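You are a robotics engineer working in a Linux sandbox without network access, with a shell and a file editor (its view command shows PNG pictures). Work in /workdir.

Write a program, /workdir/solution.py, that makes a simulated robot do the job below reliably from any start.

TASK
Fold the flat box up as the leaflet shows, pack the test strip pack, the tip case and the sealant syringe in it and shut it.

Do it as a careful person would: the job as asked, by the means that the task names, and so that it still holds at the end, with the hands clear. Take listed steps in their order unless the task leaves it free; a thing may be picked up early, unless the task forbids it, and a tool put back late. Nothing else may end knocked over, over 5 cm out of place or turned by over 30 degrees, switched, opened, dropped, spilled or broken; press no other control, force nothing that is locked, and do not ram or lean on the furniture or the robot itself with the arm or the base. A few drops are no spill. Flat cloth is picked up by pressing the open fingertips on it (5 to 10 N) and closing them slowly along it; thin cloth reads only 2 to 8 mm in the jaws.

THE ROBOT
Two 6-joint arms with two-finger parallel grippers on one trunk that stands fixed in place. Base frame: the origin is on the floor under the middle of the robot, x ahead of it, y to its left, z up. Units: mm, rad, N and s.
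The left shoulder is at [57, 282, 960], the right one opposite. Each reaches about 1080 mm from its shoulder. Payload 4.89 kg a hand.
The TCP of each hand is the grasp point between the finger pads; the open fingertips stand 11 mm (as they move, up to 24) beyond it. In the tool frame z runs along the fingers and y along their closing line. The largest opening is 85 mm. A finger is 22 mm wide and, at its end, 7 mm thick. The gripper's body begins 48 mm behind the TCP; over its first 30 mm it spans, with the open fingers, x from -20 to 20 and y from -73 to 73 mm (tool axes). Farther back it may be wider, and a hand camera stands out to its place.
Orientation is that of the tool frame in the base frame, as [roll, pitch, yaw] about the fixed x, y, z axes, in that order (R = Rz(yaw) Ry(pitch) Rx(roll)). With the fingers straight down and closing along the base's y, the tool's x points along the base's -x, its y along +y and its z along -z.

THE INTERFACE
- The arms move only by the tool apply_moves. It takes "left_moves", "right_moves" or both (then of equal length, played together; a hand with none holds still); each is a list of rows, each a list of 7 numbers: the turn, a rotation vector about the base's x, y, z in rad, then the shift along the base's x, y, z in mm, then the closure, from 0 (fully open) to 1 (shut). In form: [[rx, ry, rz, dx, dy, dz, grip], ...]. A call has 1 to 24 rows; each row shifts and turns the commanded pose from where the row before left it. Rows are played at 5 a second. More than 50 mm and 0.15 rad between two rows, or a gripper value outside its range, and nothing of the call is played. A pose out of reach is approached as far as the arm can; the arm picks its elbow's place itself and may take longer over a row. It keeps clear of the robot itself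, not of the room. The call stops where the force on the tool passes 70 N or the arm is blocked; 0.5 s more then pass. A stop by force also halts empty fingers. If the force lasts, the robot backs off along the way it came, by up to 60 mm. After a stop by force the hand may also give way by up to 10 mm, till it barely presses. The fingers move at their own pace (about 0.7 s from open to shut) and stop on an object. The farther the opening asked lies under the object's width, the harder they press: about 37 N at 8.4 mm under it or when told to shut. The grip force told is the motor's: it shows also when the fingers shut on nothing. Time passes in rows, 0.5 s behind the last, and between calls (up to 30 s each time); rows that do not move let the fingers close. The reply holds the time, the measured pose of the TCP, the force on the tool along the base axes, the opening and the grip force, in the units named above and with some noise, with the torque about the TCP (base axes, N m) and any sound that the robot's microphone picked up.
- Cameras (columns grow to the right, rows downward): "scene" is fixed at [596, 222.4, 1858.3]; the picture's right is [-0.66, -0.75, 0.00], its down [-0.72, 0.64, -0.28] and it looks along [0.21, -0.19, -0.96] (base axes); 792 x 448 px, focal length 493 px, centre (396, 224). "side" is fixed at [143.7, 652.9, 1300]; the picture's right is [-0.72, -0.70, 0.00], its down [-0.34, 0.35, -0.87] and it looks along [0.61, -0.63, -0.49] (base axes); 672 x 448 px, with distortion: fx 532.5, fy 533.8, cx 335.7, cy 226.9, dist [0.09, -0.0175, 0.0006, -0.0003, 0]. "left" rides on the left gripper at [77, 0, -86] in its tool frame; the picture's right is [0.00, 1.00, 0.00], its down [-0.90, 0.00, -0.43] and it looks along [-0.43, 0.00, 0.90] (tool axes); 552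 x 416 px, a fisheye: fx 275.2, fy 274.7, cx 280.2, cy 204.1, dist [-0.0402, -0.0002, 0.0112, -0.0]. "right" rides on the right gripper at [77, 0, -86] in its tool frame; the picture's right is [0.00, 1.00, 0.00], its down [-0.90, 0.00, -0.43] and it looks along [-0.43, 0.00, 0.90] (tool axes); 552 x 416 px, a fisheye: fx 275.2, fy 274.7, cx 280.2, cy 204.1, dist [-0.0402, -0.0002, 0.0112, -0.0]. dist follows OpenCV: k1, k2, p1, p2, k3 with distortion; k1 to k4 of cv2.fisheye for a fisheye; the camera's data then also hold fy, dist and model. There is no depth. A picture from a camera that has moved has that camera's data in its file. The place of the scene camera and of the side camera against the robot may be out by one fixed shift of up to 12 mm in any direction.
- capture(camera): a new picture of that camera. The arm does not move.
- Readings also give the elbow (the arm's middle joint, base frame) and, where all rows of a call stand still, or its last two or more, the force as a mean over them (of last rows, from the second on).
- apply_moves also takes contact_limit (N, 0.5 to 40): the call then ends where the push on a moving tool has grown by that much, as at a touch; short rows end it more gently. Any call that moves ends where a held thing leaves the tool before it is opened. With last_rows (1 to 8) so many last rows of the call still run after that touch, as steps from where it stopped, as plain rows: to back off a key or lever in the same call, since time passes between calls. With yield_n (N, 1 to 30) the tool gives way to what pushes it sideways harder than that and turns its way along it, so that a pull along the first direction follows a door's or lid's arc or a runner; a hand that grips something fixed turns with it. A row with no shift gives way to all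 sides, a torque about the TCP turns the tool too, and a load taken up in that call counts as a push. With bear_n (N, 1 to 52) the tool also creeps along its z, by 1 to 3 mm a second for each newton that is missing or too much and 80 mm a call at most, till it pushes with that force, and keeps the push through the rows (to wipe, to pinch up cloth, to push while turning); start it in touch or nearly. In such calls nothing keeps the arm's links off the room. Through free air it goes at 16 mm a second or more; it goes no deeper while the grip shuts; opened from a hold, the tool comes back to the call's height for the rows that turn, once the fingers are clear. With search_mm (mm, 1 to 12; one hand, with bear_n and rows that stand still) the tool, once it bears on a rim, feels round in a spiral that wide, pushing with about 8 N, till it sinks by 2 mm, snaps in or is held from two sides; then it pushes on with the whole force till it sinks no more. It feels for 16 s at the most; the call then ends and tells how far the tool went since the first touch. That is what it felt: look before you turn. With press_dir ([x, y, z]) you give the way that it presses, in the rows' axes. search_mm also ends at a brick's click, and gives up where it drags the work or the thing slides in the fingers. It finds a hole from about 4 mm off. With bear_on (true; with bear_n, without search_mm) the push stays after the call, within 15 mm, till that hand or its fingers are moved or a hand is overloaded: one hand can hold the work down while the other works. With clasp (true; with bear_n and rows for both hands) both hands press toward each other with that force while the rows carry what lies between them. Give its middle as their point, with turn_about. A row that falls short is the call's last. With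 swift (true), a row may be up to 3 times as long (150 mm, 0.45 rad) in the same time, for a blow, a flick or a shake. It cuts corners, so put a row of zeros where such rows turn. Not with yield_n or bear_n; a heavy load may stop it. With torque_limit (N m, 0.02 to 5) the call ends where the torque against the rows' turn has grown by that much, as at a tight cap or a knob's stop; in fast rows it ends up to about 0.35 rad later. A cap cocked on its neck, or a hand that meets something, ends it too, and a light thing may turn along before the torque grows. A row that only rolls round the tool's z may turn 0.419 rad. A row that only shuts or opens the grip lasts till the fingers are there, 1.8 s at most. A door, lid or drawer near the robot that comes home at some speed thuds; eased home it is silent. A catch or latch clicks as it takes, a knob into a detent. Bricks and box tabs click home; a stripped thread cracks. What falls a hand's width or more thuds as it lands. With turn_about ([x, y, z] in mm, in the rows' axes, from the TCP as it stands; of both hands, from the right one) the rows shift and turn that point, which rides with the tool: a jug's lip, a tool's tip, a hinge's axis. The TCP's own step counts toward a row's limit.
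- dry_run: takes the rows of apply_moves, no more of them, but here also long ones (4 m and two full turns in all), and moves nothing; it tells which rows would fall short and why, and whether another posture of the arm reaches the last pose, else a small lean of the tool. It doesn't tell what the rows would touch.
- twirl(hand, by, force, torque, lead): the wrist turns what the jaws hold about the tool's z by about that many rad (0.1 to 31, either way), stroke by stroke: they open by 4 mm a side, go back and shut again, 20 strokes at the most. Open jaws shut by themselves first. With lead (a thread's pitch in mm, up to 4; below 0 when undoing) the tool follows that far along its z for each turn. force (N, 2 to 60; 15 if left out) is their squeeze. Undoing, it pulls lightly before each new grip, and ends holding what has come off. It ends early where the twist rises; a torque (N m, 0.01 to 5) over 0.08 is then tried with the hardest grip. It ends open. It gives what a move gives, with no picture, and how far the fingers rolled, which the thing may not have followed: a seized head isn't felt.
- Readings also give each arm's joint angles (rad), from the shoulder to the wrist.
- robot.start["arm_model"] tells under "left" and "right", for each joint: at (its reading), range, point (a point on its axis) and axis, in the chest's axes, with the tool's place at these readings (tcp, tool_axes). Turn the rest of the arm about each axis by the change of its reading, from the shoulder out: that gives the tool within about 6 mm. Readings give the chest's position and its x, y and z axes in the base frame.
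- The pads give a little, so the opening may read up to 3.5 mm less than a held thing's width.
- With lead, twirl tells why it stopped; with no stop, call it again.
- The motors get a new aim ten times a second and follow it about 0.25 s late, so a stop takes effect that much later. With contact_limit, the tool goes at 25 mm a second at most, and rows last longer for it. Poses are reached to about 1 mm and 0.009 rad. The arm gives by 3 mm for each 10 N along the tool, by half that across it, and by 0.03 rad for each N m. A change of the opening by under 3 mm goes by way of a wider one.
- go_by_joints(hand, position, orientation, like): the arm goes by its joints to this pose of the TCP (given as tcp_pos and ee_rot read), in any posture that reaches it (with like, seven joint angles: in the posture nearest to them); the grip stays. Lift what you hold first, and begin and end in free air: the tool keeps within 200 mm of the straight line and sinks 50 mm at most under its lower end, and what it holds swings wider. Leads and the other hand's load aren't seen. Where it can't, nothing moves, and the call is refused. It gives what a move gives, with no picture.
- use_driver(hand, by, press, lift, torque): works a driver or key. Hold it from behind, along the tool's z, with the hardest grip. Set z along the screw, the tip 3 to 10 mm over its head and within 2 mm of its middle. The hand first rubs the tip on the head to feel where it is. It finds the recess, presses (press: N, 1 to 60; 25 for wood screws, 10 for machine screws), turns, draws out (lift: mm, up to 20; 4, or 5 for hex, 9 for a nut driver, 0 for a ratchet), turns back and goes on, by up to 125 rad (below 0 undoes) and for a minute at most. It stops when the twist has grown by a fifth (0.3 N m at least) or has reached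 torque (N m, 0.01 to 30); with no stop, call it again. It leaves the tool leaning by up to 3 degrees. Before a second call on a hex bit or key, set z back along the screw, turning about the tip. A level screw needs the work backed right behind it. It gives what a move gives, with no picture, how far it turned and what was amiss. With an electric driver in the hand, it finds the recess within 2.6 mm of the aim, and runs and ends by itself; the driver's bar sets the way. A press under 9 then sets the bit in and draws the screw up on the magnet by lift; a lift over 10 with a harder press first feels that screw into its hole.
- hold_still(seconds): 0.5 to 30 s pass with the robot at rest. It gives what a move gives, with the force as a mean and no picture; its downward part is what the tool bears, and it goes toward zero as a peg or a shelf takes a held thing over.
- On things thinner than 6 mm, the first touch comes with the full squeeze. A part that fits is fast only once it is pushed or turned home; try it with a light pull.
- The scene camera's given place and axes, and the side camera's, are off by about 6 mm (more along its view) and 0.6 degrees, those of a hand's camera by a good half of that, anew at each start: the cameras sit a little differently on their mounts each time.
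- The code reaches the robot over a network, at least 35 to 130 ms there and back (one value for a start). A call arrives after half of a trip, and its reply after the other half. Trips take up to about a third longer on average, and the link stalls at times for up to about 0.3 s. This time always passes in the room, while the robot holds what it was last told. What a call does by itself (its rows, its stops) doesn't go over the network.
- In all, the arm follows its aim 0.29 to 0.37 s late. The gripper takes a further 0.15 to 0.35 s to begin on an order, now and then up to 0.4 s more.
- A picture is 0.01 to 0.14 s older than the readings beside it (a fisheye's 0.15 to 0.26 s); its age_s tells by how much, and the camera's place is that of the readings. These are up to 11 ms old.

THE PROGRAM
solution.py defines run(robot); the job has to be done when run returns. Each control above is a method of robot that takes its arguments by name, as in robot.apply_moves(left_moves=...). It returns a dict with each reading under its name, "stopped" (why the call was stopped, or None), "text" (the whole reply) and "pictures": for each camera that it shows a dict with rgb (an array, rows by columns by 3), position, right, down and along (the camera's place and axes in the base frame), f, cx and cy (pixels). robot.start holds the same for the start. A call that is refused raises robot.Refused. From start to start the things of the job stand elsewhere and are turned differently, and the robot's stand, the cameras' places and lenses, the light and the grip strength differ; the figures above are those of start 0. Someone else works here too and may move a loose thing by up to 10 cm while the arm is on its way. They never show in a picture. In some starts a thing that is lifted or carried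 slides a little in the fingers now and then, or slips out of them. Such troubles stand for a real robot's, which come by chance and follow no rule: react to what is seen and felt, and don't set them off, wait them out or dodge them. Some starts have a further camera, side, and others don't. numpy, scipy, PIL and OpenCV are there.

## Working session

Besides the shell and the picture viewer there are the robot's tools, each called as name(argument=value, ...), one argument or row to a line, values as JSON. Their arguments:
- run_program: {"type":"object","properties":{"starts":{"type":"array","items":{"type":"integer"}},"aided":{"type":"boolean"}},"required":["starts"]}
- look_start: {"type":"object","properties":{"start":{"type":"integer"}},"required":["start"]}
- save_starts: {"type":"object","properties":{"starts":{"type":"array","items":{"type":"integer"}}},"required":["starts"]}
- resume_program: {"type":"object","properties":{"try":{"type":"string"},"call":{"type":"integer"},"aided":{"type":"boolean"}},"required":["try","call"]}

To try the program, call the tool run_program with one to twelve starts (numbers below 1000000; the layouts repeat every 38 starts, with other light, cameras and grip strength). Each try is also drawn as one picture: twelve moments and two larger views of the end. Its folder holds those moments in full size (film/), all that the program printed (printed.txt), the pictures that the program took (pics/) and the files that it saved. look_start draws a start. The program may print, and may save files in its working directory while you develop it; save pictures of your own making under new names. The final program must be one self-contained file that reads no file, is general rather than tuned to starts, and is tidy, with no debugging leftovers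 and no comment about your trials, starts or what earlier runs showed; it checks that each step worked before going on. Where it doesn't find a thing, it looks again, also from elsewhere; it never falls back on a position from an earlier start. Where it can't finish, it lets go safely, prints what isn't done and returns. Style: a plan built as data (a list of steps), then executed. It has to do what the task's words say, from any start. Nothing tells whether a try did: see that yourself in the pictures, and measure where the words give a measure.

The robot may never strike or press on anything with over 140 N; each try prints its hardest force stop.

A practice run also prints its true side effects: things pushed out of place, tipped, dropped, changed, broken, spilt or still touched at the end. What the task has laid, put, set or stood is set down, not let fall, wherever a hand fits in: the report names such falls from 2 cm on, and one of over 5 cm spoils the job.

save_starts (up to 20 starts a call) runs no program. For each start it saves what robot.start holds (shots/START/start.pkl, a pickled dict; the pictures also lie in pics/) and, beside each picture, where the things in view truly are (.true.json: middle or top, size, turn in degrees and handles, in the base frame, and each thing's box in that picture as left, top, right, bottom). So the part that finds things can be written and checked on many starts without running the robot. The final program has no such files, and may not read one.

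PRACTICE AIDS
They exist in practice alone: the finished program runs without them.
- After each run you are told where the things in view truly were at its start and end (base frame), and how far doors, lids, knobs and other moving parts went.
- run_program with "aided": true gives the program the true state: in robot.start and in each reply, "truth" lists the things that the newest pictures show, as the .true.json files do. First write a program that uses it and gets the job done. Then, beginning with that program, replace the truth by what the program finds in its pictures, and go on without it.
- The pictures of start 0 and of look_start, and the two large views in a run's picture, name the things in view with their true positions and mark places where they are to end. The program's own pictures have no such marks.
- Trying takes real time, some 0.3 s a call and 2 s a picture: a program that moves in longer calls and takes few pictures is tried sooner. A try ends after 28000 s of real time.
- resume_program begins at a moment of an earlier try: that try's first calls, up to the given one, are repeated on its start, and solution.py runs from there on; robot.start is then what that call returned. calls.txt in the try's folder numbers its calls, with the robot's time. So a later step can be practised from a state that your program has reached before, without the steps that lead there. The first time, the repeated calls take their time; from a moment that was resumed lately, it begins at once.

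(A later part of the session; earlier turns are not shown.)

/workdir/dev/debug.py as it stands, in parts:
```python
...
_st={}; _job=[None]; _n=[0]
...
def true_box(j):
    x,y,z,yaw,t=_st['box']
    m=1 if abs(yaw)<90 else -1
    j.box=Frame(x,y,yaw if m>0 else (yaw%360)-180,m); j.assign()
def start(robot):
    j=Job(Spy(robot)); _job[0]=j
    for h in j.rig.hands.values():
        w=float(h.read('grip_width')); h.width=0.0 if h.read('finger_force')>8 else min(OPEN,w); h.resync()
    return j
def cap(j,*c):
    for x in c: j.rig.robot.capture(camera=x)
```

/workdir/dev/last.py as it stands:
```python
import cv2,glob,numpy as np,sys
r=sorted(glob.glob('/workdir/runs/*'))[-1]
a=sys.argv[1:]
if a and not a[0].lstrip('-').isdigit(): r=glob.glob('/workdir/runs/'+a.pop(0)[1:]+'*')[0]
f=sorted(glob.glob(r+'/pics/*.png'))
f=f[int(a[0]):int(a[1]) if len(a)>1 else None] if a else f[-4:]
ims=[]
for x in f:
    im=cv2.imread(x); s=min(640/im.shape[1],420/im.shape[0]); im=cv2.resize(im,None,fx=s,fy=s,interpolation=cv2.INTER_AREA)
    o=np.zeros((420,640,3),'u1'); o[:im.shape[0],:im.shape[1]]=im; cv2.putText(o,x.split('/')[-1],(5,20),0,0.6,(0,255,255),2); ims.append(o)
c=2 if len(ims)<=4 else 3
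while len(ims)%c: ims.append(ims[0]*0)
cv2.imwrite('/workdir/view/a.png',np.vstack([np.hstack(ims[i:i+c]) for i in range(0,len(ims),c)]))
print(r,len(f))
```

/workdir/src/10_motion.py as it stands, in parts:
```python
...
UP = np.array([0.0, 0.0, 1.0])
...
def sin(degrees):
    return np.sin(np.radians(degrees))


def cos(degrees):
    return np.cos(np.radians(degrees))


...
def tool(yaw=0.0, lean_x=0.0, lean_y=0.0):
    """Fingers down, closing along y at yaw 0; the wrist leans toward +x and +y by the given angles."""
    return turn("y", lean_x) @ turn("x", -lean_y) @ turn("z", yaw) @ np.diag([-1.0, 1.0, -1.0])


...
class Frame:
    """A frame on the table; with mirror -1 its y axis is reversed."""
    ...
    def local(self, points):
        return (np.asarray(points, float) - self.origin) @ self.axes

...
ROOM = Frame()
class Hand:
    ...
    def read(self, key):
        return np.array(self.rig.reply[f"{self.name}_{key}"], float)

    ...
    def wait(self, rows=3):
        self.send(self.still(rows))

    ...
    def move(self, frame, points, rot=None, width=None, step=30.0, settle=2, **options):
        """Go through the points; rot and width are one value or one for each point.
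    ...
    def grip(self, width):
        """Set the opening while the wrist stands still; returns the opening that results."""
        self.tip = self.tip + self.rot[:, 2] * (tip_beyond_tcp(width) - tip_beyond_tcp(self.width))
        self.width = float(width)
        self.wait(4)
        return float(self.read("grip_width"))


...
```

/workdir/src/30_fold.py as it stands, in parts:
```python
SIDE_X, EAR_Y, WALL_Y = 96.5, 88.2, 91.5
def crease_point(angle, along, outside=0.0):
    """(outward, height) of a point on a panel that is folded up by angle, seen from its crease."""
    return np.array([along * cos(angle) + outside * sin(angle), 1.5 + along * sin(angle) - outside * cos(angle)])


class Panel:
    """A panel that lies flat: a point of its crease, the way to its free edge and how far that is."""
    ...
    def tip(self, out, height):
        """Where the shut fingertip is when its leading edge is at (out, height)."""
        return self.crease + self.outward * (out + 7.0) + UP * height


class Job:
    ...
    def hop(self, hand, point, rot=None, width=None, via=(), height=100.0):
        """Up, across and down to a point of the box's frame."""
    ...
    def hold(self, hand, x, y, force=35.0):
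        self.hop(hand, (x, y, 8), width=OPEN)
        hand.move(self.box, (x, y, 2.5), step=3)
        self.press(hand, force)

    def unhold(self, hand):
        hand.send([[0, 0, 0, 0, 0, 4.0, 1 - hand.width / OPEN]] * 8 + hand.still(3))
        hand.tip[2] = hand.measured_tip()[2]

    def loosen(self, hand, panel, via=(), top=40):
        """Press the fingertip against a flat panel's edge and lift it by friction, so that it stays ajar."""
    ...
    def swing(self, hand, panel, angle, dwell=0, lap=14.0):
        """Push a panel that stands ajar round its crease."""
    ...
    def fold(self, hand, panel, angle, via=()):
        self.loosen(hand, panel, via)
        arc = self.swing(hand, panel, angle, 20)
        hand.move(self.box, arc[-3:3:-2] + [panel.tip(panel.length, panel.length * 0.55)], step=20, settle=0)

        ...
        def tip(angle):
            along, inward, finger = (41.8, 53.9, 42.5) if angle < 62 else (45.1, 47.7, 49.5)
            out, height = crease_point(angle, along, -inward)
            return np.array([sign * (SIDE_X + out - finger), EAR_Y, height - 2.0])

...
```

resume_program(
  try="022_start2",
  call=187,
  aided=true,
)

```text
start 2: the program crashed; ended at 496 s after 33 calls; force stops 1, the hardest at 70 N; side effects: kit box back is still touched; kit strips is still touched; picture: runs/023_start2/film.png
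truly, at the start (base frame, mm): flat box middle [725.0, -113.0, 741.0], turned 4.0 degrees; test strip pack middle [622.0, 310.0, 749.0], turned -64.0 degrees; flat box inside top [725.0, -112.0, 743.0], turned 4.0 degrees; tip case middle [834.0, -412.0, 750.0], turned 90.0 degrees; sealant syringe middle [583.0, -355.0, 750.0], turned -145.0 degrees; flat box left front ear middle [612.0, -239.0, 741.0], turned to -0.0 degrees (shut 90.0, open 0.0); flat box inner wall middle [738.0, -287.0, 741.0], turned to -0.0 degrees (shut 90.0, open 0.0); flat box left lid wing middle [597.0, 110.0, 741.0], turned to 0.0 degrees (shut 90.0, open 0.0); flat box wall top middle [736.0, -259.0, 741.0], turned to -0.0 degrees (shut 90.0, open 0.0); flat box front wall middle [734.0, -230.0, 741.0], turned to -0.0 degrees (shut 90.0, open 0.0); flat box left back ear middle [595.0, -6.0, 741.0], turned to 0.0 degrees (shut 90.0, open 0.0); flat box lid middle [709.0, 115.0, 741.0], turned to 0.0 degrees (shut 90.0, open 0.0); flat box lid flap middle [701.0, 223.0, 741.0], turned to 0.0 degrees (shut 90.0, open 0.0); flat box left side middle [604.0, -122.0, 741.0], turned to 0.0 degrees (shut 90.0, open 0.0); flat box back wall middle [717.0, 4.0, 741.0], turned to -0.0 degrees (shut 90.0, open 0.0); flat box right front ear middle [856.0, -222.0, 741.0], turned to -0.0 degrees (shut 90.0, open 0.0)
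truly, at the end (base frame, mm): flat box middle [636.0, -89.0, 741.0], turned 0.0 degrees; test strip pack middle [616.0, 332.0, 749.0], turned -71.0 degrees; flat box inside top [636.0, -87.0, 743.0], turned 0.0 degrees; tip case middle [834.0, -412.0, 750.0], turned 90.0 degrees; sealant syringe middle [583.0, -355.0, 750.0], turned -145.0 degrees; flat box back wall middle [636.0, 28.0, 741.0], turned to -0.0 degrees (shut 90.0, open 0.0); flat box lid flap middle [636.0, 248.0, 742.0], turned to 0.0 degrees (shut 90.0, open 0.0); flat box lid middle [636.0, 140.0, 741.0], turned to 0.0 degrees (shut 90.0, open 0.0); flat box left back ear middle [568.0, 0.0, 768.0], turned to 88.7 degrees (shut 90.0, open 0.0); flat box right back ear middle [705.0, 0.0, 768.0], turned to 88.9 degrees (shut 90.0, open 0.0); flat box left lid wing middle [524.0, 144.0, 742.0], turned to 0.2 degrees (shut 90.0, open 0.0); flat box right lid wing middle [748.0, 144.0, 742.0], turned to 0.2 degrees (shut 90.0, open 0.0); flat box left side middle [539.0, -89.0, 767.0], turned to 88.9 degrees (shut 90.0, open 0.0); flat box right side middle [733.0, -89.0, 767.0], turned to 88.9 degrees (shut 90.0, open 0.0); flat box inner wall middle [636.0, -174.0, 768.0], turned to 93.4 degrees (shut 90.0, open 0.0); flat box wall top middle [636.0, -178.0, 793.0], turned to 85.8 degrees (shut 90.0, open 0.0)
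truly, parts that move: flat box left front ear turns from 90 (shut) to 0 (open) degrees: -0 at the start, -0 to -0 on the way, -0 at the end; flat box inner wall turns from 90 (shut) to 0 (open) degrees: -0 at the start, -0 to 110.3 on the way, 93.4 at the end; flat box left lid wing turns from 90 (shut) to 0 (open) degrees: 0 at the start, 0 to 0.2 on the way, 0.2 at the end; flat box wall top turns from 90 (shut) to 0 (open) degrees: -0 at the start, -0 to 93.1 on the way, 85.8 at the end; flat box front wall turns from 90 (shut) to 0 (open) degrees: -0 at the start, -0 to 90.5 on the way, 89.5 at the end; flat box left back ear turns from 90 (shut) to 0 (open) degrees: 0 at the start, 0 to 92 on the way, 88.7 at the end; flat box lid turns from 90 (shut) to 0 (open) degrees: 0 at the start, -0.1 to 0 on the way, 0 at the end; flat box lid flap turns from 90 (shut) to 0 (open) degrees: 0 at the start, 0 to 0 on the way, 0 at the end
Traceback (most recent call last):
  File "solution.py", line 364, in run
    j.fold(L,fl,170)
    ~~~~~~^^^^^^^^^^
  File "solution.py", line 270, in fold
    self.loosen(hand, panel, via)
    ~~~~~~~~~~~^^^^^^^^^^^^^^^^^^
  File "solution.py", line 239, in loosen
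    self.hop(hand, panel.tip(length + 6, 9), rot, 0, via)
    ~~~~~~~~^^^^^^^^^^^^^^^^^^^^^^^^^^^^^^^^^^^^^^^^^^^^^
  File "solution.py", line 209, in hop
    hand.move(self.box, point, step=20, settle=3)
    ~~~~~~~~~^^^^^^^^^^^^^^^^^^^^^^^^^^^^^^^^^^^^
  File "solution.py", line 132, in move
    raise Trouble(f"the {self.name} arm {stopped}")
<run_path>.Trouble: the left arm stopped in row 7 (left hand): the force on the tool passed its limit at 70 N (the readings are from after the stop); the commanded pose is now the measured one
```

```bash
cd /workdir && dev/lg 120 | grep -E "=|runs|stop|short|click"; python3 dev/last.py -4
```

```text
/workdir/runs/023_start2 14:57
#1 442s r 0,-88,15 F 0,0,0 w30 box=(636,-89,741,0,0) IW=103 
#2 443s r 1,-88,73 F -0,0,0 w30 LBE=91 RBE=91 
#4 446s r 1,-86,61 F -0,0,-0 w0 IW=102 
#5 448s r -1,-85,61 F -0,-0,-0 w0 WT=77 
#8 453s r -1,-86,54 F -5,-1,19 w0 WT=84 IW=95 heard: click, click
#9 455s r -1,-86,54 F -3,1,22 w0 WT=85 IW=94 
#10 456s r -1,-86,54 F 2,-0,19 w0 WT=86 IW=93 
#12 462s l -1,87,63 F -0,-1,0 w86 box=(636,-89,742,0,0) LBE=89 RBE=89 LS=89 RS=89 
#27 484s r -0,150,3 F -0,-1,3 w85 box=(636,-89,741,0,0) 
#32 494s l -2,372,18 F -2,0,3 w0 pack=(615,329,749,-71,0) stops so far: 1, the hardest at 70 N stopped in row 7 (left hand): the force on the tool passed its limit at 7
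#33 496s l -1,372,18 F 0,0,0 w0 pack=(616,332,749,-71,0) stops so far: 1, the hardest at 70 N stopped in row 3 (left hand): the held thing left the tool; the commanded
/workdir/runs/023_start2 3
```

View /workdir/view/a.png

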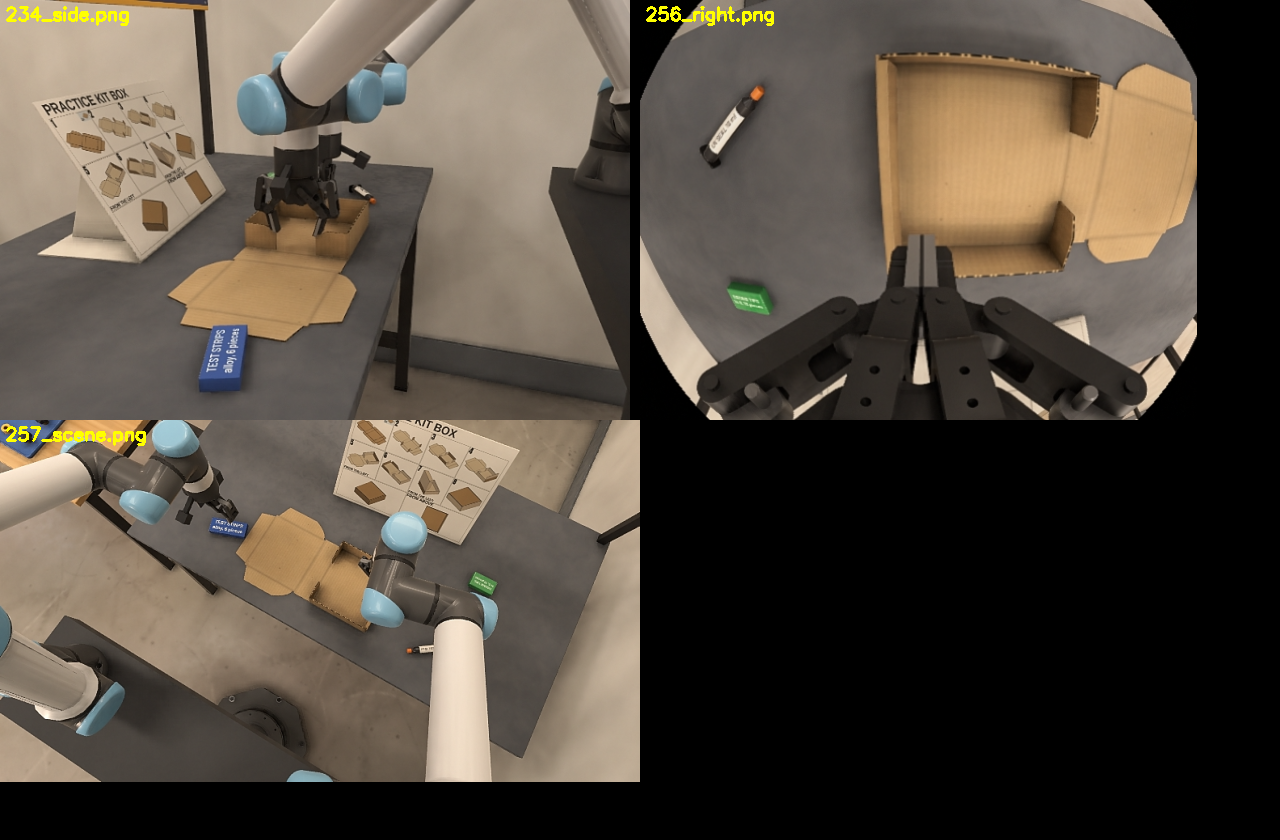

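```bash
cd /workdir
cat > dev/t.py <<'E'
def run(robot):
    j=start(robot); cap(j,'scene'); true_box(j)
    F,L=j.front,j.rear
    x,y,z,yaw,_=_st['pack']
    f=Frame(x,y,yaw)
    L.move(f,(0,0,100),tool(),75); L.move(f,(0,0,4),step=15); L.move(f,(0,0,4),width=34,settle=5)
    L.move(f,(0,0,60)); g=Frame(x,y+110,0); L.move(g,(0,0,60),tool()); L.move(g,(0,0,5),step=10); L.grip(70); L.move(g,(0,0,100))
    j.hold(F,0,150,45); true_box(j)
    fl=Panel((0,315.6),(0,1),43,12)
    for s in (-1,1):
        j.loosen(L,Panel((s*92,240),(s,0),43,11),via=[(s*140,330)])
        p=Panel((s*92,278),(s,0),43,11)
        L.move(j.box,p.tip(47,4))
        arc=j.swing(L,p,160,20,12)
        L.move(j.box,arc[-3:3:-2]+[p.tip(43,25)],step=20,settle=0)
        j.hop(L,(s*140,330,100),tool(-90))
    j.fold(L,fl,170)
    j.unhold(F)
    cap(j,'side','scene')
E
dev/mk dev/debug.py dev/t.py; grep capture runs/023_start2/calls.txt | tail -2
```

```text
208 475.0 s capture
209 475.1 s capture
```

resume_program(
  try="023_start2",
  call=208,
  aided=true,
)

```text
start 2: the program ran to its end; ended at 636 s after 67 calls; force stops 0; side effects: none; picture: runs/024_start2/film.png
truly, at the start (base frame, mm): flat box middle [725.0, -113.0, 741.0], turned 4.0 degrees; test strip pack middle [622.0, 310.0, 749.0], turned -64.0 degrees; flat box inside top [725.0, -112.0, 743.0], turned 4.0 degrees; tip case middle [834.0, -412.0, 750.0], turned 90.0 degrees; sealant syringe middle [583.0, -355.0, 750.0], turned -145.0 degrees; flat box left front ear middle [612.0, -239.0, 741.0], turned to -0.0 degrees (shut 90.0, open 0.0); flat box inner wall middle [738.0, -287.0, 741.0], turned to -0.0 degrees (shut 90.0, open 0.0); flat box left lid wing middle [597.0, 110.0,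 741.0], turned to 0.0 degrees (shut 90.0, open 0.0); flat box wall top middle [736.0, -259.0, 741.0], turned to -0.0 degrees (shut 90.0, open 0.0); flat box front wall middle [734.0, -230.0, 741.0], turned to -0.0 degrees (shut 90.0, open 0.0); flat box left back ear middle [595.0, -6.0, 741.0], turned to 0.0 degrees (shut 90.0, open 0.0); flat box lid middle [709.0, 115.0, 741.0], turned to 0.0 degrees (shut 90.0, open 0.0); flat box lid flap middle [701.0, 223.0, 741.0], turned to 0.0 degrees (shut 90.0, open 0.0); flat box left side middle [604.0, -122.0, 741.0], turned to 0.0 degrees (shut 90.0, open 0.0); flat box back wall middle [717.0, 4.0, 741.0], turned to -0.0 degrees (shut 90.0, open 0.0); flat box right front ear middle [856.0, -222.0, 741.0], turned to -0.0 degrees (shut 90.0, open 0.0)
truly, at the end (base frame, mm): flat box middle [633.0, -90.0, 741.0], turned 0.0 degrees; test strip pack middle [615.0, 441.0, 749.0], turned 0.0 degrees; flat box inside top [633.0, -89.0, 743.0], turned 0.0 degrees; tip case middle [834.0, -412.0, 750.0], turned 90.0 degrees; sealant syringe middle [583.0, -355.0, 750.0], turned -145.0 degrees; flat box back wall middle [632.0, 27.0, 741.0], turned to 0.0 degrees (shut 90.0, open 0.0); flat box lid flap middle [631.0, 223.0, 762.0], turned to 97.2 degrees (shut 90.0, open 0.0); flat box lid middle [632.0, 139.0, 741.0], turned to -0.0 degrees (shut 90.0, open 0.0); flat box left back ear middle [564.0, -2.0, 768.0], turned to 88.6 degrees (shut 90.0, open 0.0); flat box right back ear middle [701.0, -1.0, 768.0], turned to 88.8 degrees (shut 90.0, open 0.0); flat box left lid wing middle [539.0, 142.0, 761.0], turned to 87.6 degrees (shut 90.0, open 0.0); flat box right lid wing middle [725.0, 143.0, 761.0], turned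 to 86.2 degrees (shut 90.0, open 0.0); flat box left side middle [536.0, -91.0, 767.0], turned to 88.9 degrees (shut 90.0, open 0.0); flat box right side middle [730.0, -90.0, 767.0], turned to 88.9 degrees (shut 90.0, open 0.0); flat box inner wall middle [633.0, -175.0, 768.0], turned to 93.5 degrees (shut 90.0, open 0.0); flat box wall top middle [634.0, -179.0, 793.0], turned to 85.6 degrees (shut 90.0, open 0.0)
truly, parts that move: flat box left front ear turns from 90 (shut) to 0 (open) degrees: -0 at the start, -0 to 89.6 on the way, 89.6 at the end; flat box inner wall turns from 90 (shut) to 0 (open) degrees: -0 at the start, -0 to 104.6 on the way, 93.5 at the end; flat box left lid wing turns from 90 (shut) to 0 (open) degrees: 0 at the start, 0 to 151.4 on the way, 87.6 at the end; flat box wall top turns from 90 (shut) to 0 (open) degrees: -0 at the start, -0 to 85.8 on the way, 85.6 at the end; flat box front wall turns from 90 (shut) to 0 (open) degrees: -0 at the start, -0 to 90 on the way, 89.5 at the end; flat box left back ear turns from 90 (shut) to 0 (open) degrees: 0 at the start, 0 to 91.6 on the way, 88.6 at the end; flat box lid turns from 90 (shut) to 0 (open) degrees: 0 at the start, -0.1 to 0.1 on the way, -0 at the end; flat box lid flap turns from 90 (shut) to 0 (open) degrees: 0 at the start, 0 to 167.1 on the way, 97.2 at the end
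```

```bash
cd /workdir && dev/lg 120 | grep -E "=|runs|stop|short|click"
```

```text
/workdir/runs/024_start2 15:00
#4 484s l -22,419,4 F 0,-0,1 w45 pack=(615,329,749,-71,0) 
#5 486s l -20,419,60 F -1,1,-2 w45 pack=(616,329,806,-71,0) 
#6 489s l -22,527,60 F -0,1,-2 w45 pack=(616,437,805,0,0) 
#7 491s l -22,530,5 F -0,-0,-1 w45 pack=(615,441,751,0,0) 
#8 493s l -21,530,12 F 0,-0,0 w70 pack=(615,441,749,0,0) 
#13 504s r 0,150,3 F -0,0,3 w85 box=(636,-89,741,0,0) 
#22 528s l -130,239,25 F -11,4,2 w0 LW=36 
#24 531s l -145,237,4 F 0,0,-0 w0 LW=15 
#26 538s l -69,276,17 F -1,0,4 w0 LW=151 
#28 544s l -141,276,26 F -1,-0,-0 w0 LW=88 
#35 556s l 149,239,8 F 0,0,-0 w0 IW=94 
#38 562s l 140,243,0 F 10,0,1 w0 RW=1 
#39 567s l 128,241,25 F 0,0,1 w0 RW=10 
#42 573s l 144,244,3 F 17,3,5 w0 RW=14 
#43 578s l 130,244,26 F 6,1,0 w0 RW=50 
#45 581s l 147,243,5 F 1,0,1 w0 RW=24 
#47 588s l 71,281,17 F 2,3,4 w0 RW=148 
#48 592s l 71,281,16 F 3,2,4 w0 RW=149 
#49 594s l 143,281,27 F -0,0,0 w0 RW=86 
#59 618s l -2,354,26 F 2,13,4 w0 FL=38 
#61 620s l -3,370,3 F 1,0,0 w0 FL=17 
#62 626s l -3,294,9 F 1,0,4 w0 FL=167 
#64 632s l -4,364,23 F 0,1,-0 w0 FL=97 
#65 635s r -5,148,12 F -0,0,1 w85 box=(633,-90,741,0,0) 
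```

```bash
cd /workdir && cat >> src/30_fold.py <<'E'
    def lid_point(self, wall, lid, along, outside=1.5):
        """(y, z) of a point of the lid, with the back wall and the lid folded up by these angles."""
        return crease_point(wall, 51.0) + crease_point(wall + lid, along, outside) + [WALL_Y, -1.5]

    def raise_back(self, hand):
        def flap(angle):
            return (0.0, *self.lid_point(angle, 0, 171.0, -16.0))

        self.hop(hand, flap(0), tool(lean_y=-4), 36.0)
        hand.move(self.box, flap(0), width=0, settle=4)
        angles = np.arange(2.0, 41, 2)
        hand.move(self.box, [flap(a) for a in angles], [tool(lean_y=-4 - 0.85 * a) for a in angles], step=10, settle=10)
        hand.move(self.box, [flap(a) for a in (30, 20)], [tool(lean_y=-4 - a) for a in (30, 20)], step=15)
        hand.move(self.box, flap(20), width=40.0, settle=3)
        hand.move(ROOM, ROOM.local(hand.tip - hand.rot[:, 2] * 50), step=15, settle=0)
        panel = Panel((0, WALL_Y), (0, 1), 224.0, 0)
        self.hop(hand, panel.tip(232, 30), width=0, height=140)
        self.swing(hand, panel, 90, 15, 28.0)

    def lid_tip(self, lid, along=135.0):
        y, z = self.lid_point(90, lid, along)
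        return np.array([0.0, y + 7.0, z])

E
cat > dev/t.py <<'E'
def run(robot):
    j=start(robot); true_box(j)
    F,L=j.front,j.rear
    j.hop(F,(0,-88,24),tool(),30); F.move(j.box,(0,-88,24),width=0,settle=4)
    j.raise_back(L)
    cap(j,'side','scene')
    for l in (0,15,30,45): L.move(j.box,j.lid_tip(l),step=8)
    cap(j,'side','right')
    F.move(j.box,(0,-88,24),width=24,settle=3); F.move(j.box,[(0,-88,62),(0,-170,70)],step=12)
    for l in (55,65,70,75,80,85,90): L.move(j.box,j.lid_tip(l),step=8)
    L.wait(24)
    cap(j,'side','right')
    L.move(j.box,j.lid_tip(90)+UP*20,step=3); L.move(j.box,j.lid_tip(90)+UP*130,step=10,settle=10)
    cap(j,'side','right')
E
dev/mk dev/debug.py dev/t.py; tail -1 runs/024_start2/calls.txt
```

```text
275 635.5 s capture
```

resume_program(
  try="024_start2",
  call=275,
  aided=true,
)

```text
start 2: the program ran to its end; ended at 727 s after 47 calls; force stops 0; side effects: none; picture: runs/025_start2/film.png
truly, at the start (base frame, mm): flat box middle [725.0, -113.0, 741.0], turned 4.0 degrees; test strip pack middle [622.0, 310.0, 749.0], turned -64.0 degrees; flat box inside top [725.0, -112.0, 743.0], turned 4.0 degrees; tip case middle [834.0, -412.0, 750.0], turned 90.0 degrees; sealant syringe middle [583.0, -355.0, 750.0], turned -145.0 degrees; flat box left front ear middle [612.0, -239.0, 741.0], turned to -0.0 degrees (shut 90.0, open 0.0); flat box inner wall middle [738.0, -287.0, 741.0], turned to -0.0 degrees (shut 90.0, open 0.0); flat box left lid wing middle [597.0, 110.0, 741.0], turned to 0.0 degrees (shut 90.0, open 0.0); flat box wall top middle [736.0, -259.0, 741.0], turned to -0.0 degrees (shut 90.0, open 0.0); flat box front wall middle [734.0, -230.0, 741.0], turned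 to -0.0 degrees (shut 90.0, open 0.0); flat box left back ear middle [595.0, -6.0, 741.0], turned to 0.0 degrees (shut 90.0, open 0.0); flat box lid middle [709.0, 115.0, 741.0], turned to 0.0 degrees (shut 90.0, open 0.0); flat box lid flap middle [701.0, 223.0, 741.0], turned to 0.0 degrees (shut 90.0, open 0.0); flat box left side middle [604.0, -122.0, 741.0], turned to 0.0 degrees (shut 90.0, open 0.0); flat box back wall middle [717.0, 4.0, 741.0], turned to -0.0 degrees (shut 90.0, open 0.0); flat box right front ear middle [856.0, -222.0, 741.0], turned to -0.0 degrees (shut 90.0, open 0.0)
truly, at the end (base frame, mm): flat box middle [633.0, -91.0, 741.0], turned 0.0 degrees; test strip pack middle [615.0, 441.0, 749.0], turned 0.0 degrees; flat box inside top [633.0, -89.0, 743.0], turned 0.0 degrees; tip case middle [834.0, -412.0, 750.0], turned 90.0 degrees; sealant syringe middle [583.0, -355.0, 750.0], turned -145.0 degrees; flat box wall top middle [633.0, -180.0, 793.0], turned to 84.4 degrees (shut 90.0, open 0.0); flat box front wall middle [633.0, -183.0, 767.0], turned to 89.5 degrees (shut 90.0, open 0.0); flat box inner wall middle [633.0, -176.0, 768.0], turned to 94.7 degrees (shut 90.0, open 0.0); flat box left front ear middle [566.0, -179.0, 768.0], turned to 89.6 degrees (shut 90.0, open 0.0); flat box right front ear middle [701.0, -179.0, 768.0], turned to 89.6 degrees (shut 90.0, open 0.0); flat box left side middle [536.0, -91.0, 767.0], turned to 88.9 degrees (shut 90.0, open 0.0); flat box right side middle [730.0, -91.0, 767.0], turned to 88.9 degrees (shut 90.0, open 0.0); flat box left back ear middle [565.0, -2.0, 768.0], turned to 88.5 degrees (shut 90.0, open 0.0); flat box right back ear middle [702.0, -2.0, 768.0], turned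 to 88.7 degrees (shut 90.0, open 0.0); flat box back wall middle [633.0, 26.0, 745.0], turned to 7.4 degrees (shut 90.0, open 0.0); flat box lid middle [633.0, 137.0, 757.0], turned to -1.3 degrees (shut 90.0, open 0.0)
truly, parts that move: flat box left front ear turns from 90 (shut) to 0 (open) degrees: -0 at the start, -0 to 89.6 on the way, 89.6 at the end; flat box inner wall turns from 90 (shut) to 0 (open) degrees: -0 at the start, -0 to 95 on the way, 94.7 at the end; flat box left lid wing turns from 90 (shut) to 0 (open) degrees: 0 at the start, 0 to 151.4 on the way, 87.5 at the end; flat box wall top turns from 90 (shut) to 0 (open) degrees: -0 at the start, -0 to 85.8 on the way, 84.4 at the end; flat box front wall turns from 90 (shut) to 0 (open) degrees: -0 at the start, -0 to 89.7 on the way, 89.5 at the end; flat box left back ear turns from 90 (shut) to 0 (open) degrees: 0 at the start, 0 to 88.8 on the way, 88.5 at the end; flat box lid turns from 90 (shut) to 0 (open) degrees: 0 at the start, -2.4 to 14.7 on the way, -1.3 at the end; flat box lid flap turns from 90 (shut) to 0 (open) degrees: 0 at the start, 0 to 167.1 on the way, 97.3 at the end
```

```bash
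cd /workdir && dev/lg 120 | grep -E "=|runs|stop|short|click"; python3 dev/last.py -6
```

```text
/workdir/runs/025_start2 15:04
#2 639s r 2,-86,98 F 0,1,1 w30 FW=89 RFE=90 
#6 646s r -1,-89,25 F 1,-0,1 w10 box=(633,-90,742,0,0) IW=95 FW=90 
#7 649s l 0,365,103 F -0,-0,-0 w0 LBE=88 
#11 656s l 1,314,18 F 0,1,-1 w3 box=(633,-91,742,0,0) FL=94 
#12 662s l 1,251,158 F -0,3,2 w3 box=(633,-91,741,0,0) FL=85 LID=15 
#14 666s l -1,294,95 F 1,2,1 w3 box=(632,-91,742,1,0) FL=93 LID=5 
#15 667s l -0,293,94 F 0,-0,-0 w40 box=(633,-91,742,0,0) LID=-2 
#21 681s l 2,224,160 F 0,0,-1 w0 FL=97 LID=-1 
#22 686s l 0,101,199 F -0,-0,1 w0 BW=8 
#31 cap  LFE=90
#32 699s r -1,-89,25 F 1,-0,-1 w24 box=(633,-91,741,0,0) WT=84 BW=7 
/workdir/runs/025_start2 6
```

View /workdir/view/a.png

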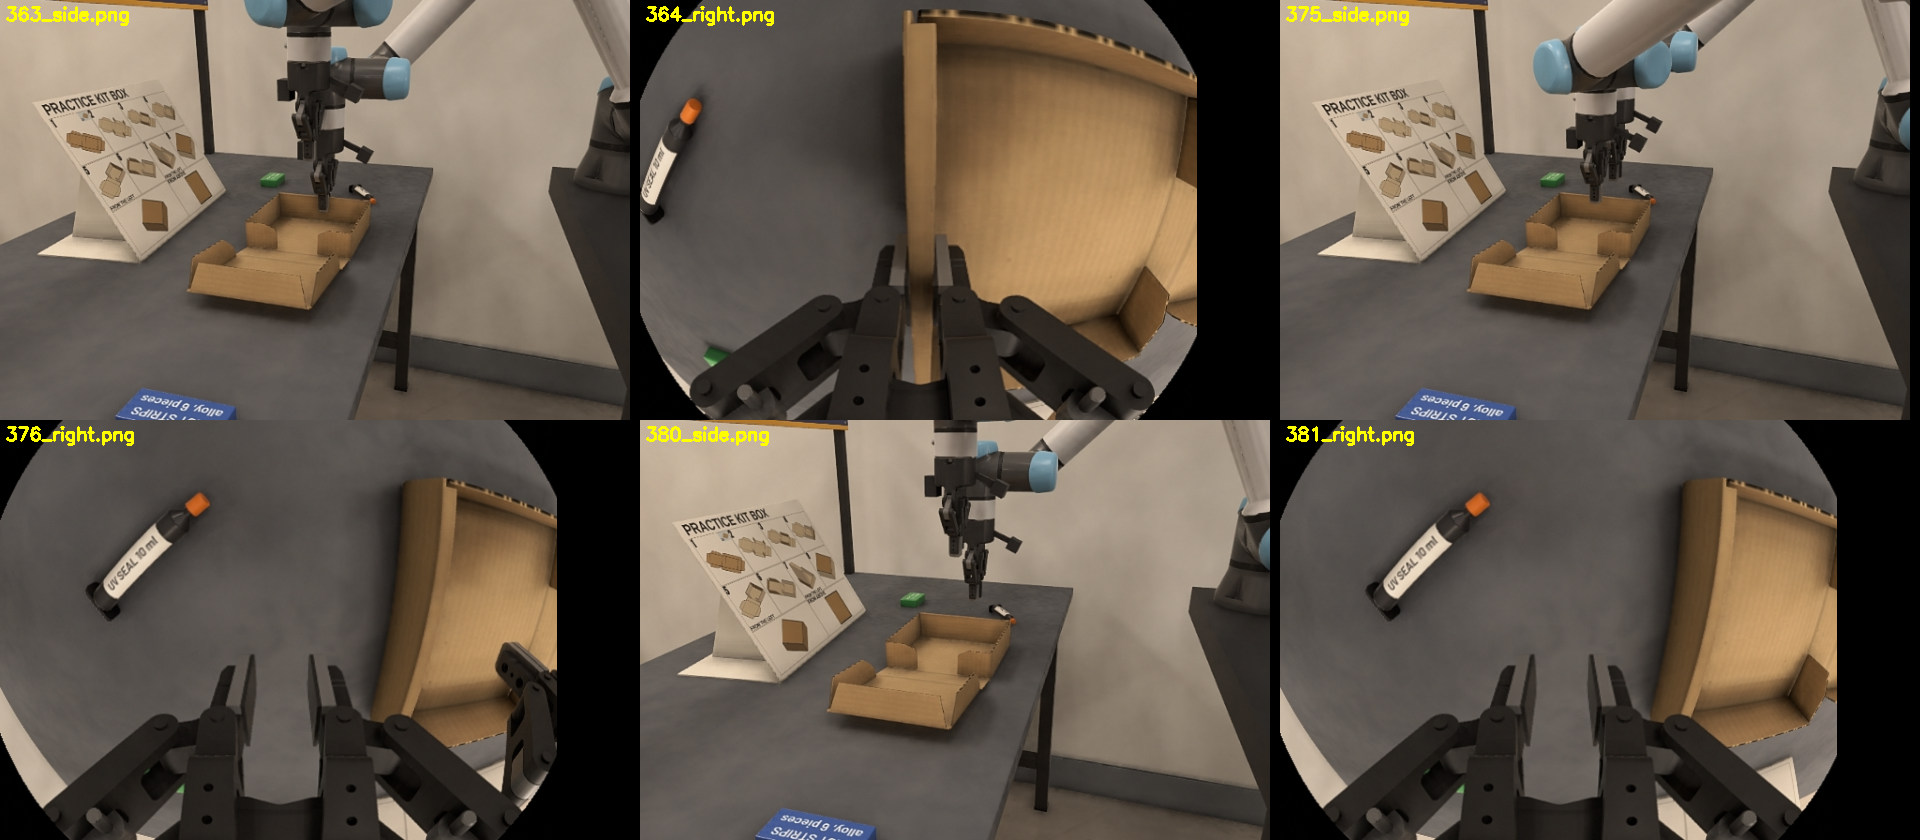

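```bash
cd /workdir && python3 - <<'E'
p='src/30_fold.py'; s=open(p).read()
a=s.index("        panel = Panel((0, WALL_Y), (0, 1), 224.0, 0)"); b=s.index("    def lid_tip")
s=s[:a]+'''
    def heave(self, hand, panel, lean, lap, dwell):
        """Raise a long panel that stands ajar to upright, with the finger leaning under its edge at first."""
        angles = np.arange(6.0, 91, 3)
        leans = np.interp(angles, (30, 75), (lean, 0))
        tips = []
        for angle, slant in zip(angles, leans):
            out, height = crease_point(angle, panel.length, 1.5)
            below = min(np.interp(angle, (35, 75), (26, lap)), (height - 14 * sin(slant) - 1) / cos(slant))
            tips.append(panel.tip(out + 7 * (cos(slant) - 1) - below * sin(slant), height - 7 * sin(slant) - below * cos(slant)))
        rots = [tool(lean_y=slant * panel.outward[1]) for slant in leans]
        self.hop(hand, tips[0] + panel.outward * 20 + UP * 6, rots[0], 0, height=130)
        hand.move(self.box, tips[0] + panel.outward * 16, step=4, settle=0)
        hand.move(self.box, tips, rots, step=7, settle=dwell)

'''+s[b:]
open(p,'w').write(s)
E
cat > dev/t.py <<'E'
def run(robot):
    j=start(robot); cap(j,'right'); true_box(j)
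    F,L=j.front,j.rear
    j.heave(L,Panel((0, WALL_Y), (0, 1), 225.0, 0),30,26,15)
    for l in (0,15,30,45): L.move(j.box,j.lid_tip(l),step=8)
    cap(j,'side','right')
    F.move(j.box,(0,-88,24),width=24,settle=3); F.move(j.box,[(0,-88,62),(0,-170,70)],step=12)
    for l in (55,65,70,75,80,85,90): L.move(j.box,j.lid_tip(l),step=8)
    L.wait(24)
    cap(j,'right')
    L.move(j.box,j.lid_tip(90)+UP*20,step=3); L.move(j.box,j.lid_tip(90)+UP*130,step=10,settle=10)
    cap(j,'right')
E
dev/mk dev/debug.py dev/t.py
```

```text
(no output)
```

resume_program(
  try="025_start2",
  call=291,
  aided=true,
)

```text
start 2: the program ran to its end; ended at 731 s after 29 calls; force stops 0; side effects: none; picture: runs/026_start2/film.png
truly, at the start (base frame, mm): flat box middle [725.0, -113.0, 741.0], turned 4.0 degrees; test strip pack middle [622.0, 310.0, 749.0], turned -64.0 degrees; flat box inside top [725.0, -112.0, 743.0], turned 4.0 degrees; tip case middle [834.0, -412.0, 750.0], turned 90.0 degrees; sealant syringe middle [583.0, -355.0, 750.0], turned -145.0 degrees; flat box left front ear middle [612.0, -239.0, 741.0], turned to -0.0 degrees (shut 90.0, open 0.0); flat box inner wall middle [738.0, -287.0, 741.0], turned to -0.0 degrees (shut 90.0, open 0.0); flat box left lid wing middle [597.0, 110.0, 741.0], turned to 0.0 degrees (shut 90.0, open 0.0); flat box wall top middle [736.0, -259.0, 741.0], turned to -0.0 degrees (shut 90.0, open 0.0); flat box front wall middle [734.0, -230.0, 741.0], turned to -0.0 degrees (shut 90.0, open 0.0); flat box left back ear middle [595.0, -6.0, 741.0], turned to 0.0 degrees (shut 90.0, open 0.0); flat box lid middle [709.0, 115.0, 741.0], turned to 0.0 degrees (shut 90.0, open 0.0); flat box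 lid flap middle [701.0, 223.0, 741.0], turned to 0.0 degrees (shut 90.0, open 0.0); flat box left side middle [604.0, -122.0, 741.0], turned to 0.0 degrees (shut 90.0, open 0.0); flat box back wall middle [717.0, 4.0, 741.0], turned to -0.0 degrees (shut 90.0, open 0.0); flat box right front ear middle [856.0, -222.0, 741.0], turned to -0.0 degrees (shut 90.0, open 0.0)
truly, at the end (base frame, mm): flat box middle [634.0, -91.0, 741.0], turned 0.0 degrees; test strip pack middle [615.0, 441.0, 749.0], turned 0.0 degrees; flat box inside top [634.0, -89.0, 743.0], turned 0.0 degrees; tip case middle [834.0, -412.0, 750.0], turned 90.0 degrees; sealant syringe middle [583.0, -355.0, 750.0], turned -145.0 degrees; flat box wall top middle [634.0, -179.0, 793.0], turned to 84.5 degrees (shut 90.0, open 0.0); flat box front wall middle [634.0, -183.0, 767.0], turned to 89.5 degrees (shut 90.0, open 0.0); flat box inner wall middle [634.0, -176.0, 768.0], turned to 94.6 degrees (shut 90.0, open 0.0); flat box right front ear middle [701.0, -179.0, 768.0], turned to 89.6 degrees (shut 90.0, open 0.0); flat box left side middle [537.0, -91.0, 767.0], turned to 88.9 degrees (shut 90.0, open 0.0); flat box right side middle [731.0, -91.0, 767.0], turned to 88.9 degrees (shut 90.0, open 0.0); flat box right back ear middle [702.0, -2.0, 768.0], turned to 88.7 degrees (shut 90.0, open 0.0); flat box left back ear middle [565.0, -2.0, 768.0], turned to 88.5 degrees (shut 90.0, open 0.0); flat box back wall middle [633.0, 26.0, 743.0], turned to 3.6 degrees (shut 90.0, open 0.0); flat box right lid wing middle [727.0, 127.0, 798.0], turned to 86.1 degrees (shut 90.0, open 0.0); flat box lid middle [633.0, 132.0, 778.0], turned to 19.3 degrees (shut 90.0, open 0.0)
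truly, parts that move: flat box left front ear turns from 90 (shut) to 0 (open) degrees: -0 at the start, -0 to 90 on the way, 89.6 at the end; flat box inner wall turns from 90 (shut) to 0 (open) degrees: -0 at the start, -0 to 95.1 on the way, 94.6 at the end; flat box left lid wing turns from 90 (shut) to 0 (open) degrees: 0 at the start, 0 to 87.6 on the way, 87.5 at the end; flat box wall top turns from 90 (shut) to 0 (open) degrees: -0 at the start, -0 to 85.7 on the way, 84.5 at the end; flat box front wall turns from 90 (shut) to 0 (open) degrees: -0 at the start, -0 to 90.5 on the way, 89.5 at the end; flat box left back ear turns from 90 (shut) to 0 (open) degrees: 0 at the start, 0 to 88.6 on the way, 88.5 at the end; flat box lid turns from 90 (shut) to 0 (open) degrees: 0 at the start, -2.4 to 59.6 on the way, 19.3 at the end; flat box lid flap turns from 90 (shut) to 0 (open) degrees: 0 at the start, 0 to 114.6 on the way, 97.9 at the end
```

```bash
cd /workdir && dev/lg 120 | grep -E "=|runs|stop|short|click"; python3 dev/last.py -4
```

```text
/workdir/runs/026_start2 15:07
#1 cap  FW=90 LFE=90
#6 682s l 2,269,114 F 0,7,5 w0 box=(634,-95,742,0,0) FL=115 LID=44 
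#7 688s l 1,166,190 F -0,0,1 w0 box=(634,-91,742,0,0) FL=98 LID=60 
#8 693s l 1,99,201 F 1,1,0 w0 box=(634,-90,742,0,0) WT=85 BW=4 LID=19 
#11 698s l 2,63,184 F 0,0,-0 w0 box=(634,-91,742,0,0) 
#12 700s l 1,33,171 F 1,0,0 w0 box=(634,-90,742,0,0) 
#14 cap  box=(634,-91,742,0,0)
#16 703s r 0,-88,25 F -0,0,0 w24 box=(634,-91,741,0,0) WT=84 
/workdir/runs/026_start2 4
```

View /workdir/view/a.png

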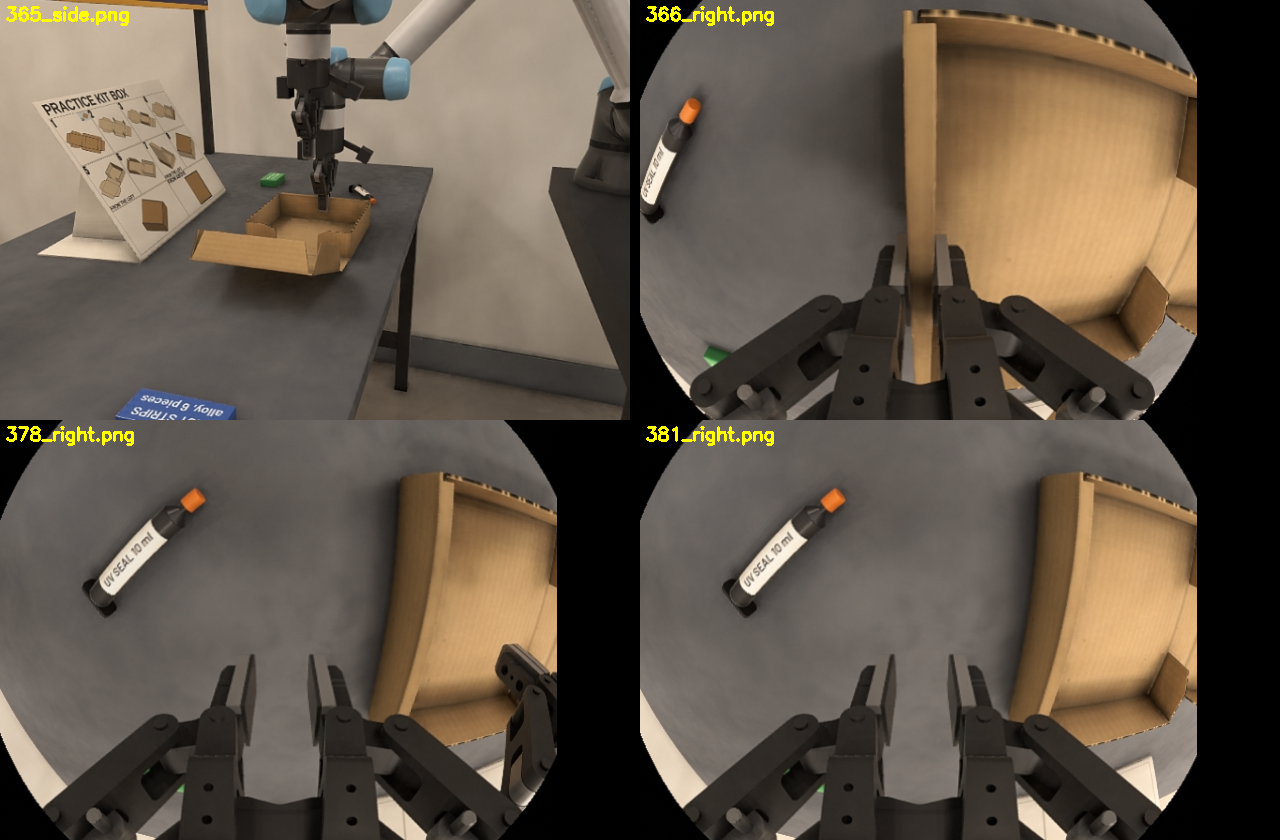

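```bash
cd /workdir && cat > dev/t.py <<'E'
def run(robot):
    j=start(robot); cap(j,'right'); true_box(j)
    F,L=j.front,j.rear
    om=L.move
    def mv(fr,p,r=None,*a,**k):
        if len(p)>20:
            for i in range(0,10):
                om(fr,p[i],r[i],step=7); 
                if i in(0,2,4,8): cap(j,'left')
        else: om(fr,p,r,*a,**k)
    L.move=mv
    j.heave(L,Panel((0, WALL_Y), (0, 1), 225.0, 0),30,26,15)
E
dev/mk dev/debug.py dev/t.py
```

```text
(no output)
```

resume_program(
  try="025_start2",
  call=291,
  aided=true,
)

```text
start 2: the program ran to its end; ended at 693 s after 19 calls; force stops 0; side effects: kit box front is still touched; kit box inner is still touched; kit box lid is still touched; kit box flap is still touched; picture: runs/027_start2/film.png
truly, at the start (base frame, mm): flat box middle [725.0, -113.0, 741.0], turned 4.0 degrees; test strip pack middle [622.0, 310.0, 749.0], turned -64.0 degrees; flat box inside top [725.0, -112.0, 743.0], turned 4.0 degrees; tip case middle [834.0, -412.0, 750.0], turned 90.0 degrees; sealant syringe middle [583.0, -355.0, 750.0], turned -145.0 degrees; flat box left front ear middle [612.0, -239.0, 741.0], turned to -0.0 degrees (shut 90.0, open 0.0); flat box inner wall middle [738.0, -287.0, 741.0], turned to -0.0 degrees (shut 90.0, open 0.0); flat box left lid wing middle [597.0, 110.0, 741.0], turned to 0.0 degrees (shut 90.0, open 0.0); flat box wall top middle [736.0, -259.0, 741.0], turned to -0.0 degrees (shut 90.0, open 0.0); flat box front wall middle [734.0, -230.0, 741.0], turned to -0.0 degrees (shut 90.0, open 0.0); flat box left back ear middle [595.0, -6.0, 741.0], turned to 0.0 degrees (shut 90.0, open 0.0); flat box lid middle [709.0, 115.0,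 741.0], turned to 0.0 degrees (shut 90.0, open 0.0); flat box lid flap middle [701.0, 223.0, 741.0], turned to 0.0 degrees (shut 90.0, open 0.0); flat box left side middle [604.0, -122.0, 741.0], turned to 0.0 degrees (shut 90.0, open 0.0); flat box back wall middle [717.0, 4.0, 741.0], turned to -0.0 degrees (shut 90.0, open 0.0); flat box right front ear middle [856.0, -222.0, 741.0], turned to -0.0 degrees (shut 90.0, open 0.0)
truly, at the end (base frame, mm): flat box middle [634.0, -95.0, 742.0], turned 0.0 degrees; test strip pack middle [615.0, 441.0, 749.0], turned 0.0 degrees; flat box inside top [634.0, -93.0, 743.0], turned 0.0 degrees; tip case middle [834.0, -412.0, 750.0], turned 90.0 degrees; sealant syringe middle [583.0, -355.0, 750.0], turned -145.0 degrees; flat box wall top middle [634.0, -183.0, 793.0], turned to 85.4 degrees (shut 90.0, open 0.0); flat box inner wall middle [634.0, -180.0, 768.0], turned to 95.1 degrees (shut 90.0, open 0.0); flat box front wall middle [634.0, -186.0, 767.0], turned to 90.5 degrees (shut 90.0, open 0.0); flat box lid flap middle [634.0, 167.0, 857.0], turned to 111.0 degrees (shut 90.0, open 0.0); flat box left front ear middle [567.0, -183.0, 768.0], turned to 90.0 degrees (shut 90.0, open 0.0); flat box right front ear middle [702.0, -183.0, 768.0], turned to 90.0 degrees (shut 90.0, open 0.0); flat box lid middle [634.0, 117.0, 794.0], turned to 37.1 degrees (shut 90.0, open 0.0); flat box left side middle [537.0, -95.0, 767.0], turned to 89.0 degrees (shut 90.0, open 0.0); flat box right side middle [731.0, -95.0, 767.0], turned to 89.0 degrees (shut 90.0, open 0.0); flat box right lid wing middle [728.0, 107.0, 812.0], turned to 86.1 degrees (shut 90.0, open 0.0); flat box left lid wing middle [541.0, 107.0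, 812.0], turned to 87.5 degrees (shut 90.0, open 0.0)
truly, parts that move: flat box left front ear turns from 90 (shut) to 0 (open) degrees: -0 at the start, -0 to 90 on the way, 90 at the end; flat box inner wall turns from 90 (shut) to 0 (open) degrees: -0 at the start, -0 to 95.1 on the way, 95.1 at the end; flat box left lid wing turns from 90 (shut) to 0 (open) degrees: 0 at the start, 0 to 87.5 on the way, 87.5 at the end; flat box wall top turns from 90 (shut) to 0 (open) degrees: -0 at the start, -0 to 85.6 on the way, 85.4 at the end; flat box front wall turns from 90 (shut) to 0 (open) degrees: -0 at the start, -0 to 90.5 on the way, 90.5 at the end; flat box left back ear turns from 90 (shut) to 0 (open) degrees: 0 at the start, 0 to 0 on the way, 0 at the end; flat box lid turns from 90 (shut) to 0 (open) degrees: 0 at the start, -3.4 to 37.1 on the way, 37.1 at the end; flat box lid flap turns from 90 (shut) to 0 (open) degrees: 0 at the start, 0 to 133.8 on the way, 111 at the end
```

```bash
cd /workdir && dev/lg 120; python3 dev/last.py -4
```

```text
/workdir/runs/027_start2 15:08
#2 671s l -1,331,130 F 0,-0,-1 w0 
#3 674s l -3,331,9 F 0,-0,0 w0 
#4 675s l 0,333,10 F -0,0,0 w0 
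#5 676s l 1,329,5 F 0,0,0 w0 
#6 678s l 2,318,5 F -1,13,2 w0 box=(634,-96,742,0,0) FL=102 LID=-3 
#8 680s l 3,314,10 F -0,21,1 w0 box=(634,-98,742,0,0) FL=122 
#9 681s l 3,313,23 F -0,18,2 w0 
#11 683s l 3,310,35 F -0,22,5 w0 FL=124 LID=0 
#12 685s l 3,307,46 F 1,21,5 w0 box=(635,-98,742,0,0) FL=127 LID=5 
#14 686s l 3,303,57 F 0,18,6 w0 box=(634,-97,742,0,0) WT=85 FL=134 LID=9 
#15 688s l 3,298,68 F -0,18,6 w0 FL=129 LID=14 
#16 689s l 2,291,79 F -0,13,6 w0 FL=119 LID=29 
#17 691s l 2,285,90 F -0,10,4 w0 box=(634,-95,742,0,0) FL=113 LID=34 
#19 693s l 2,280,99 F 1,10,6 w0 FL=111 LID=37 
/workdir/runs/027_start2 4
```

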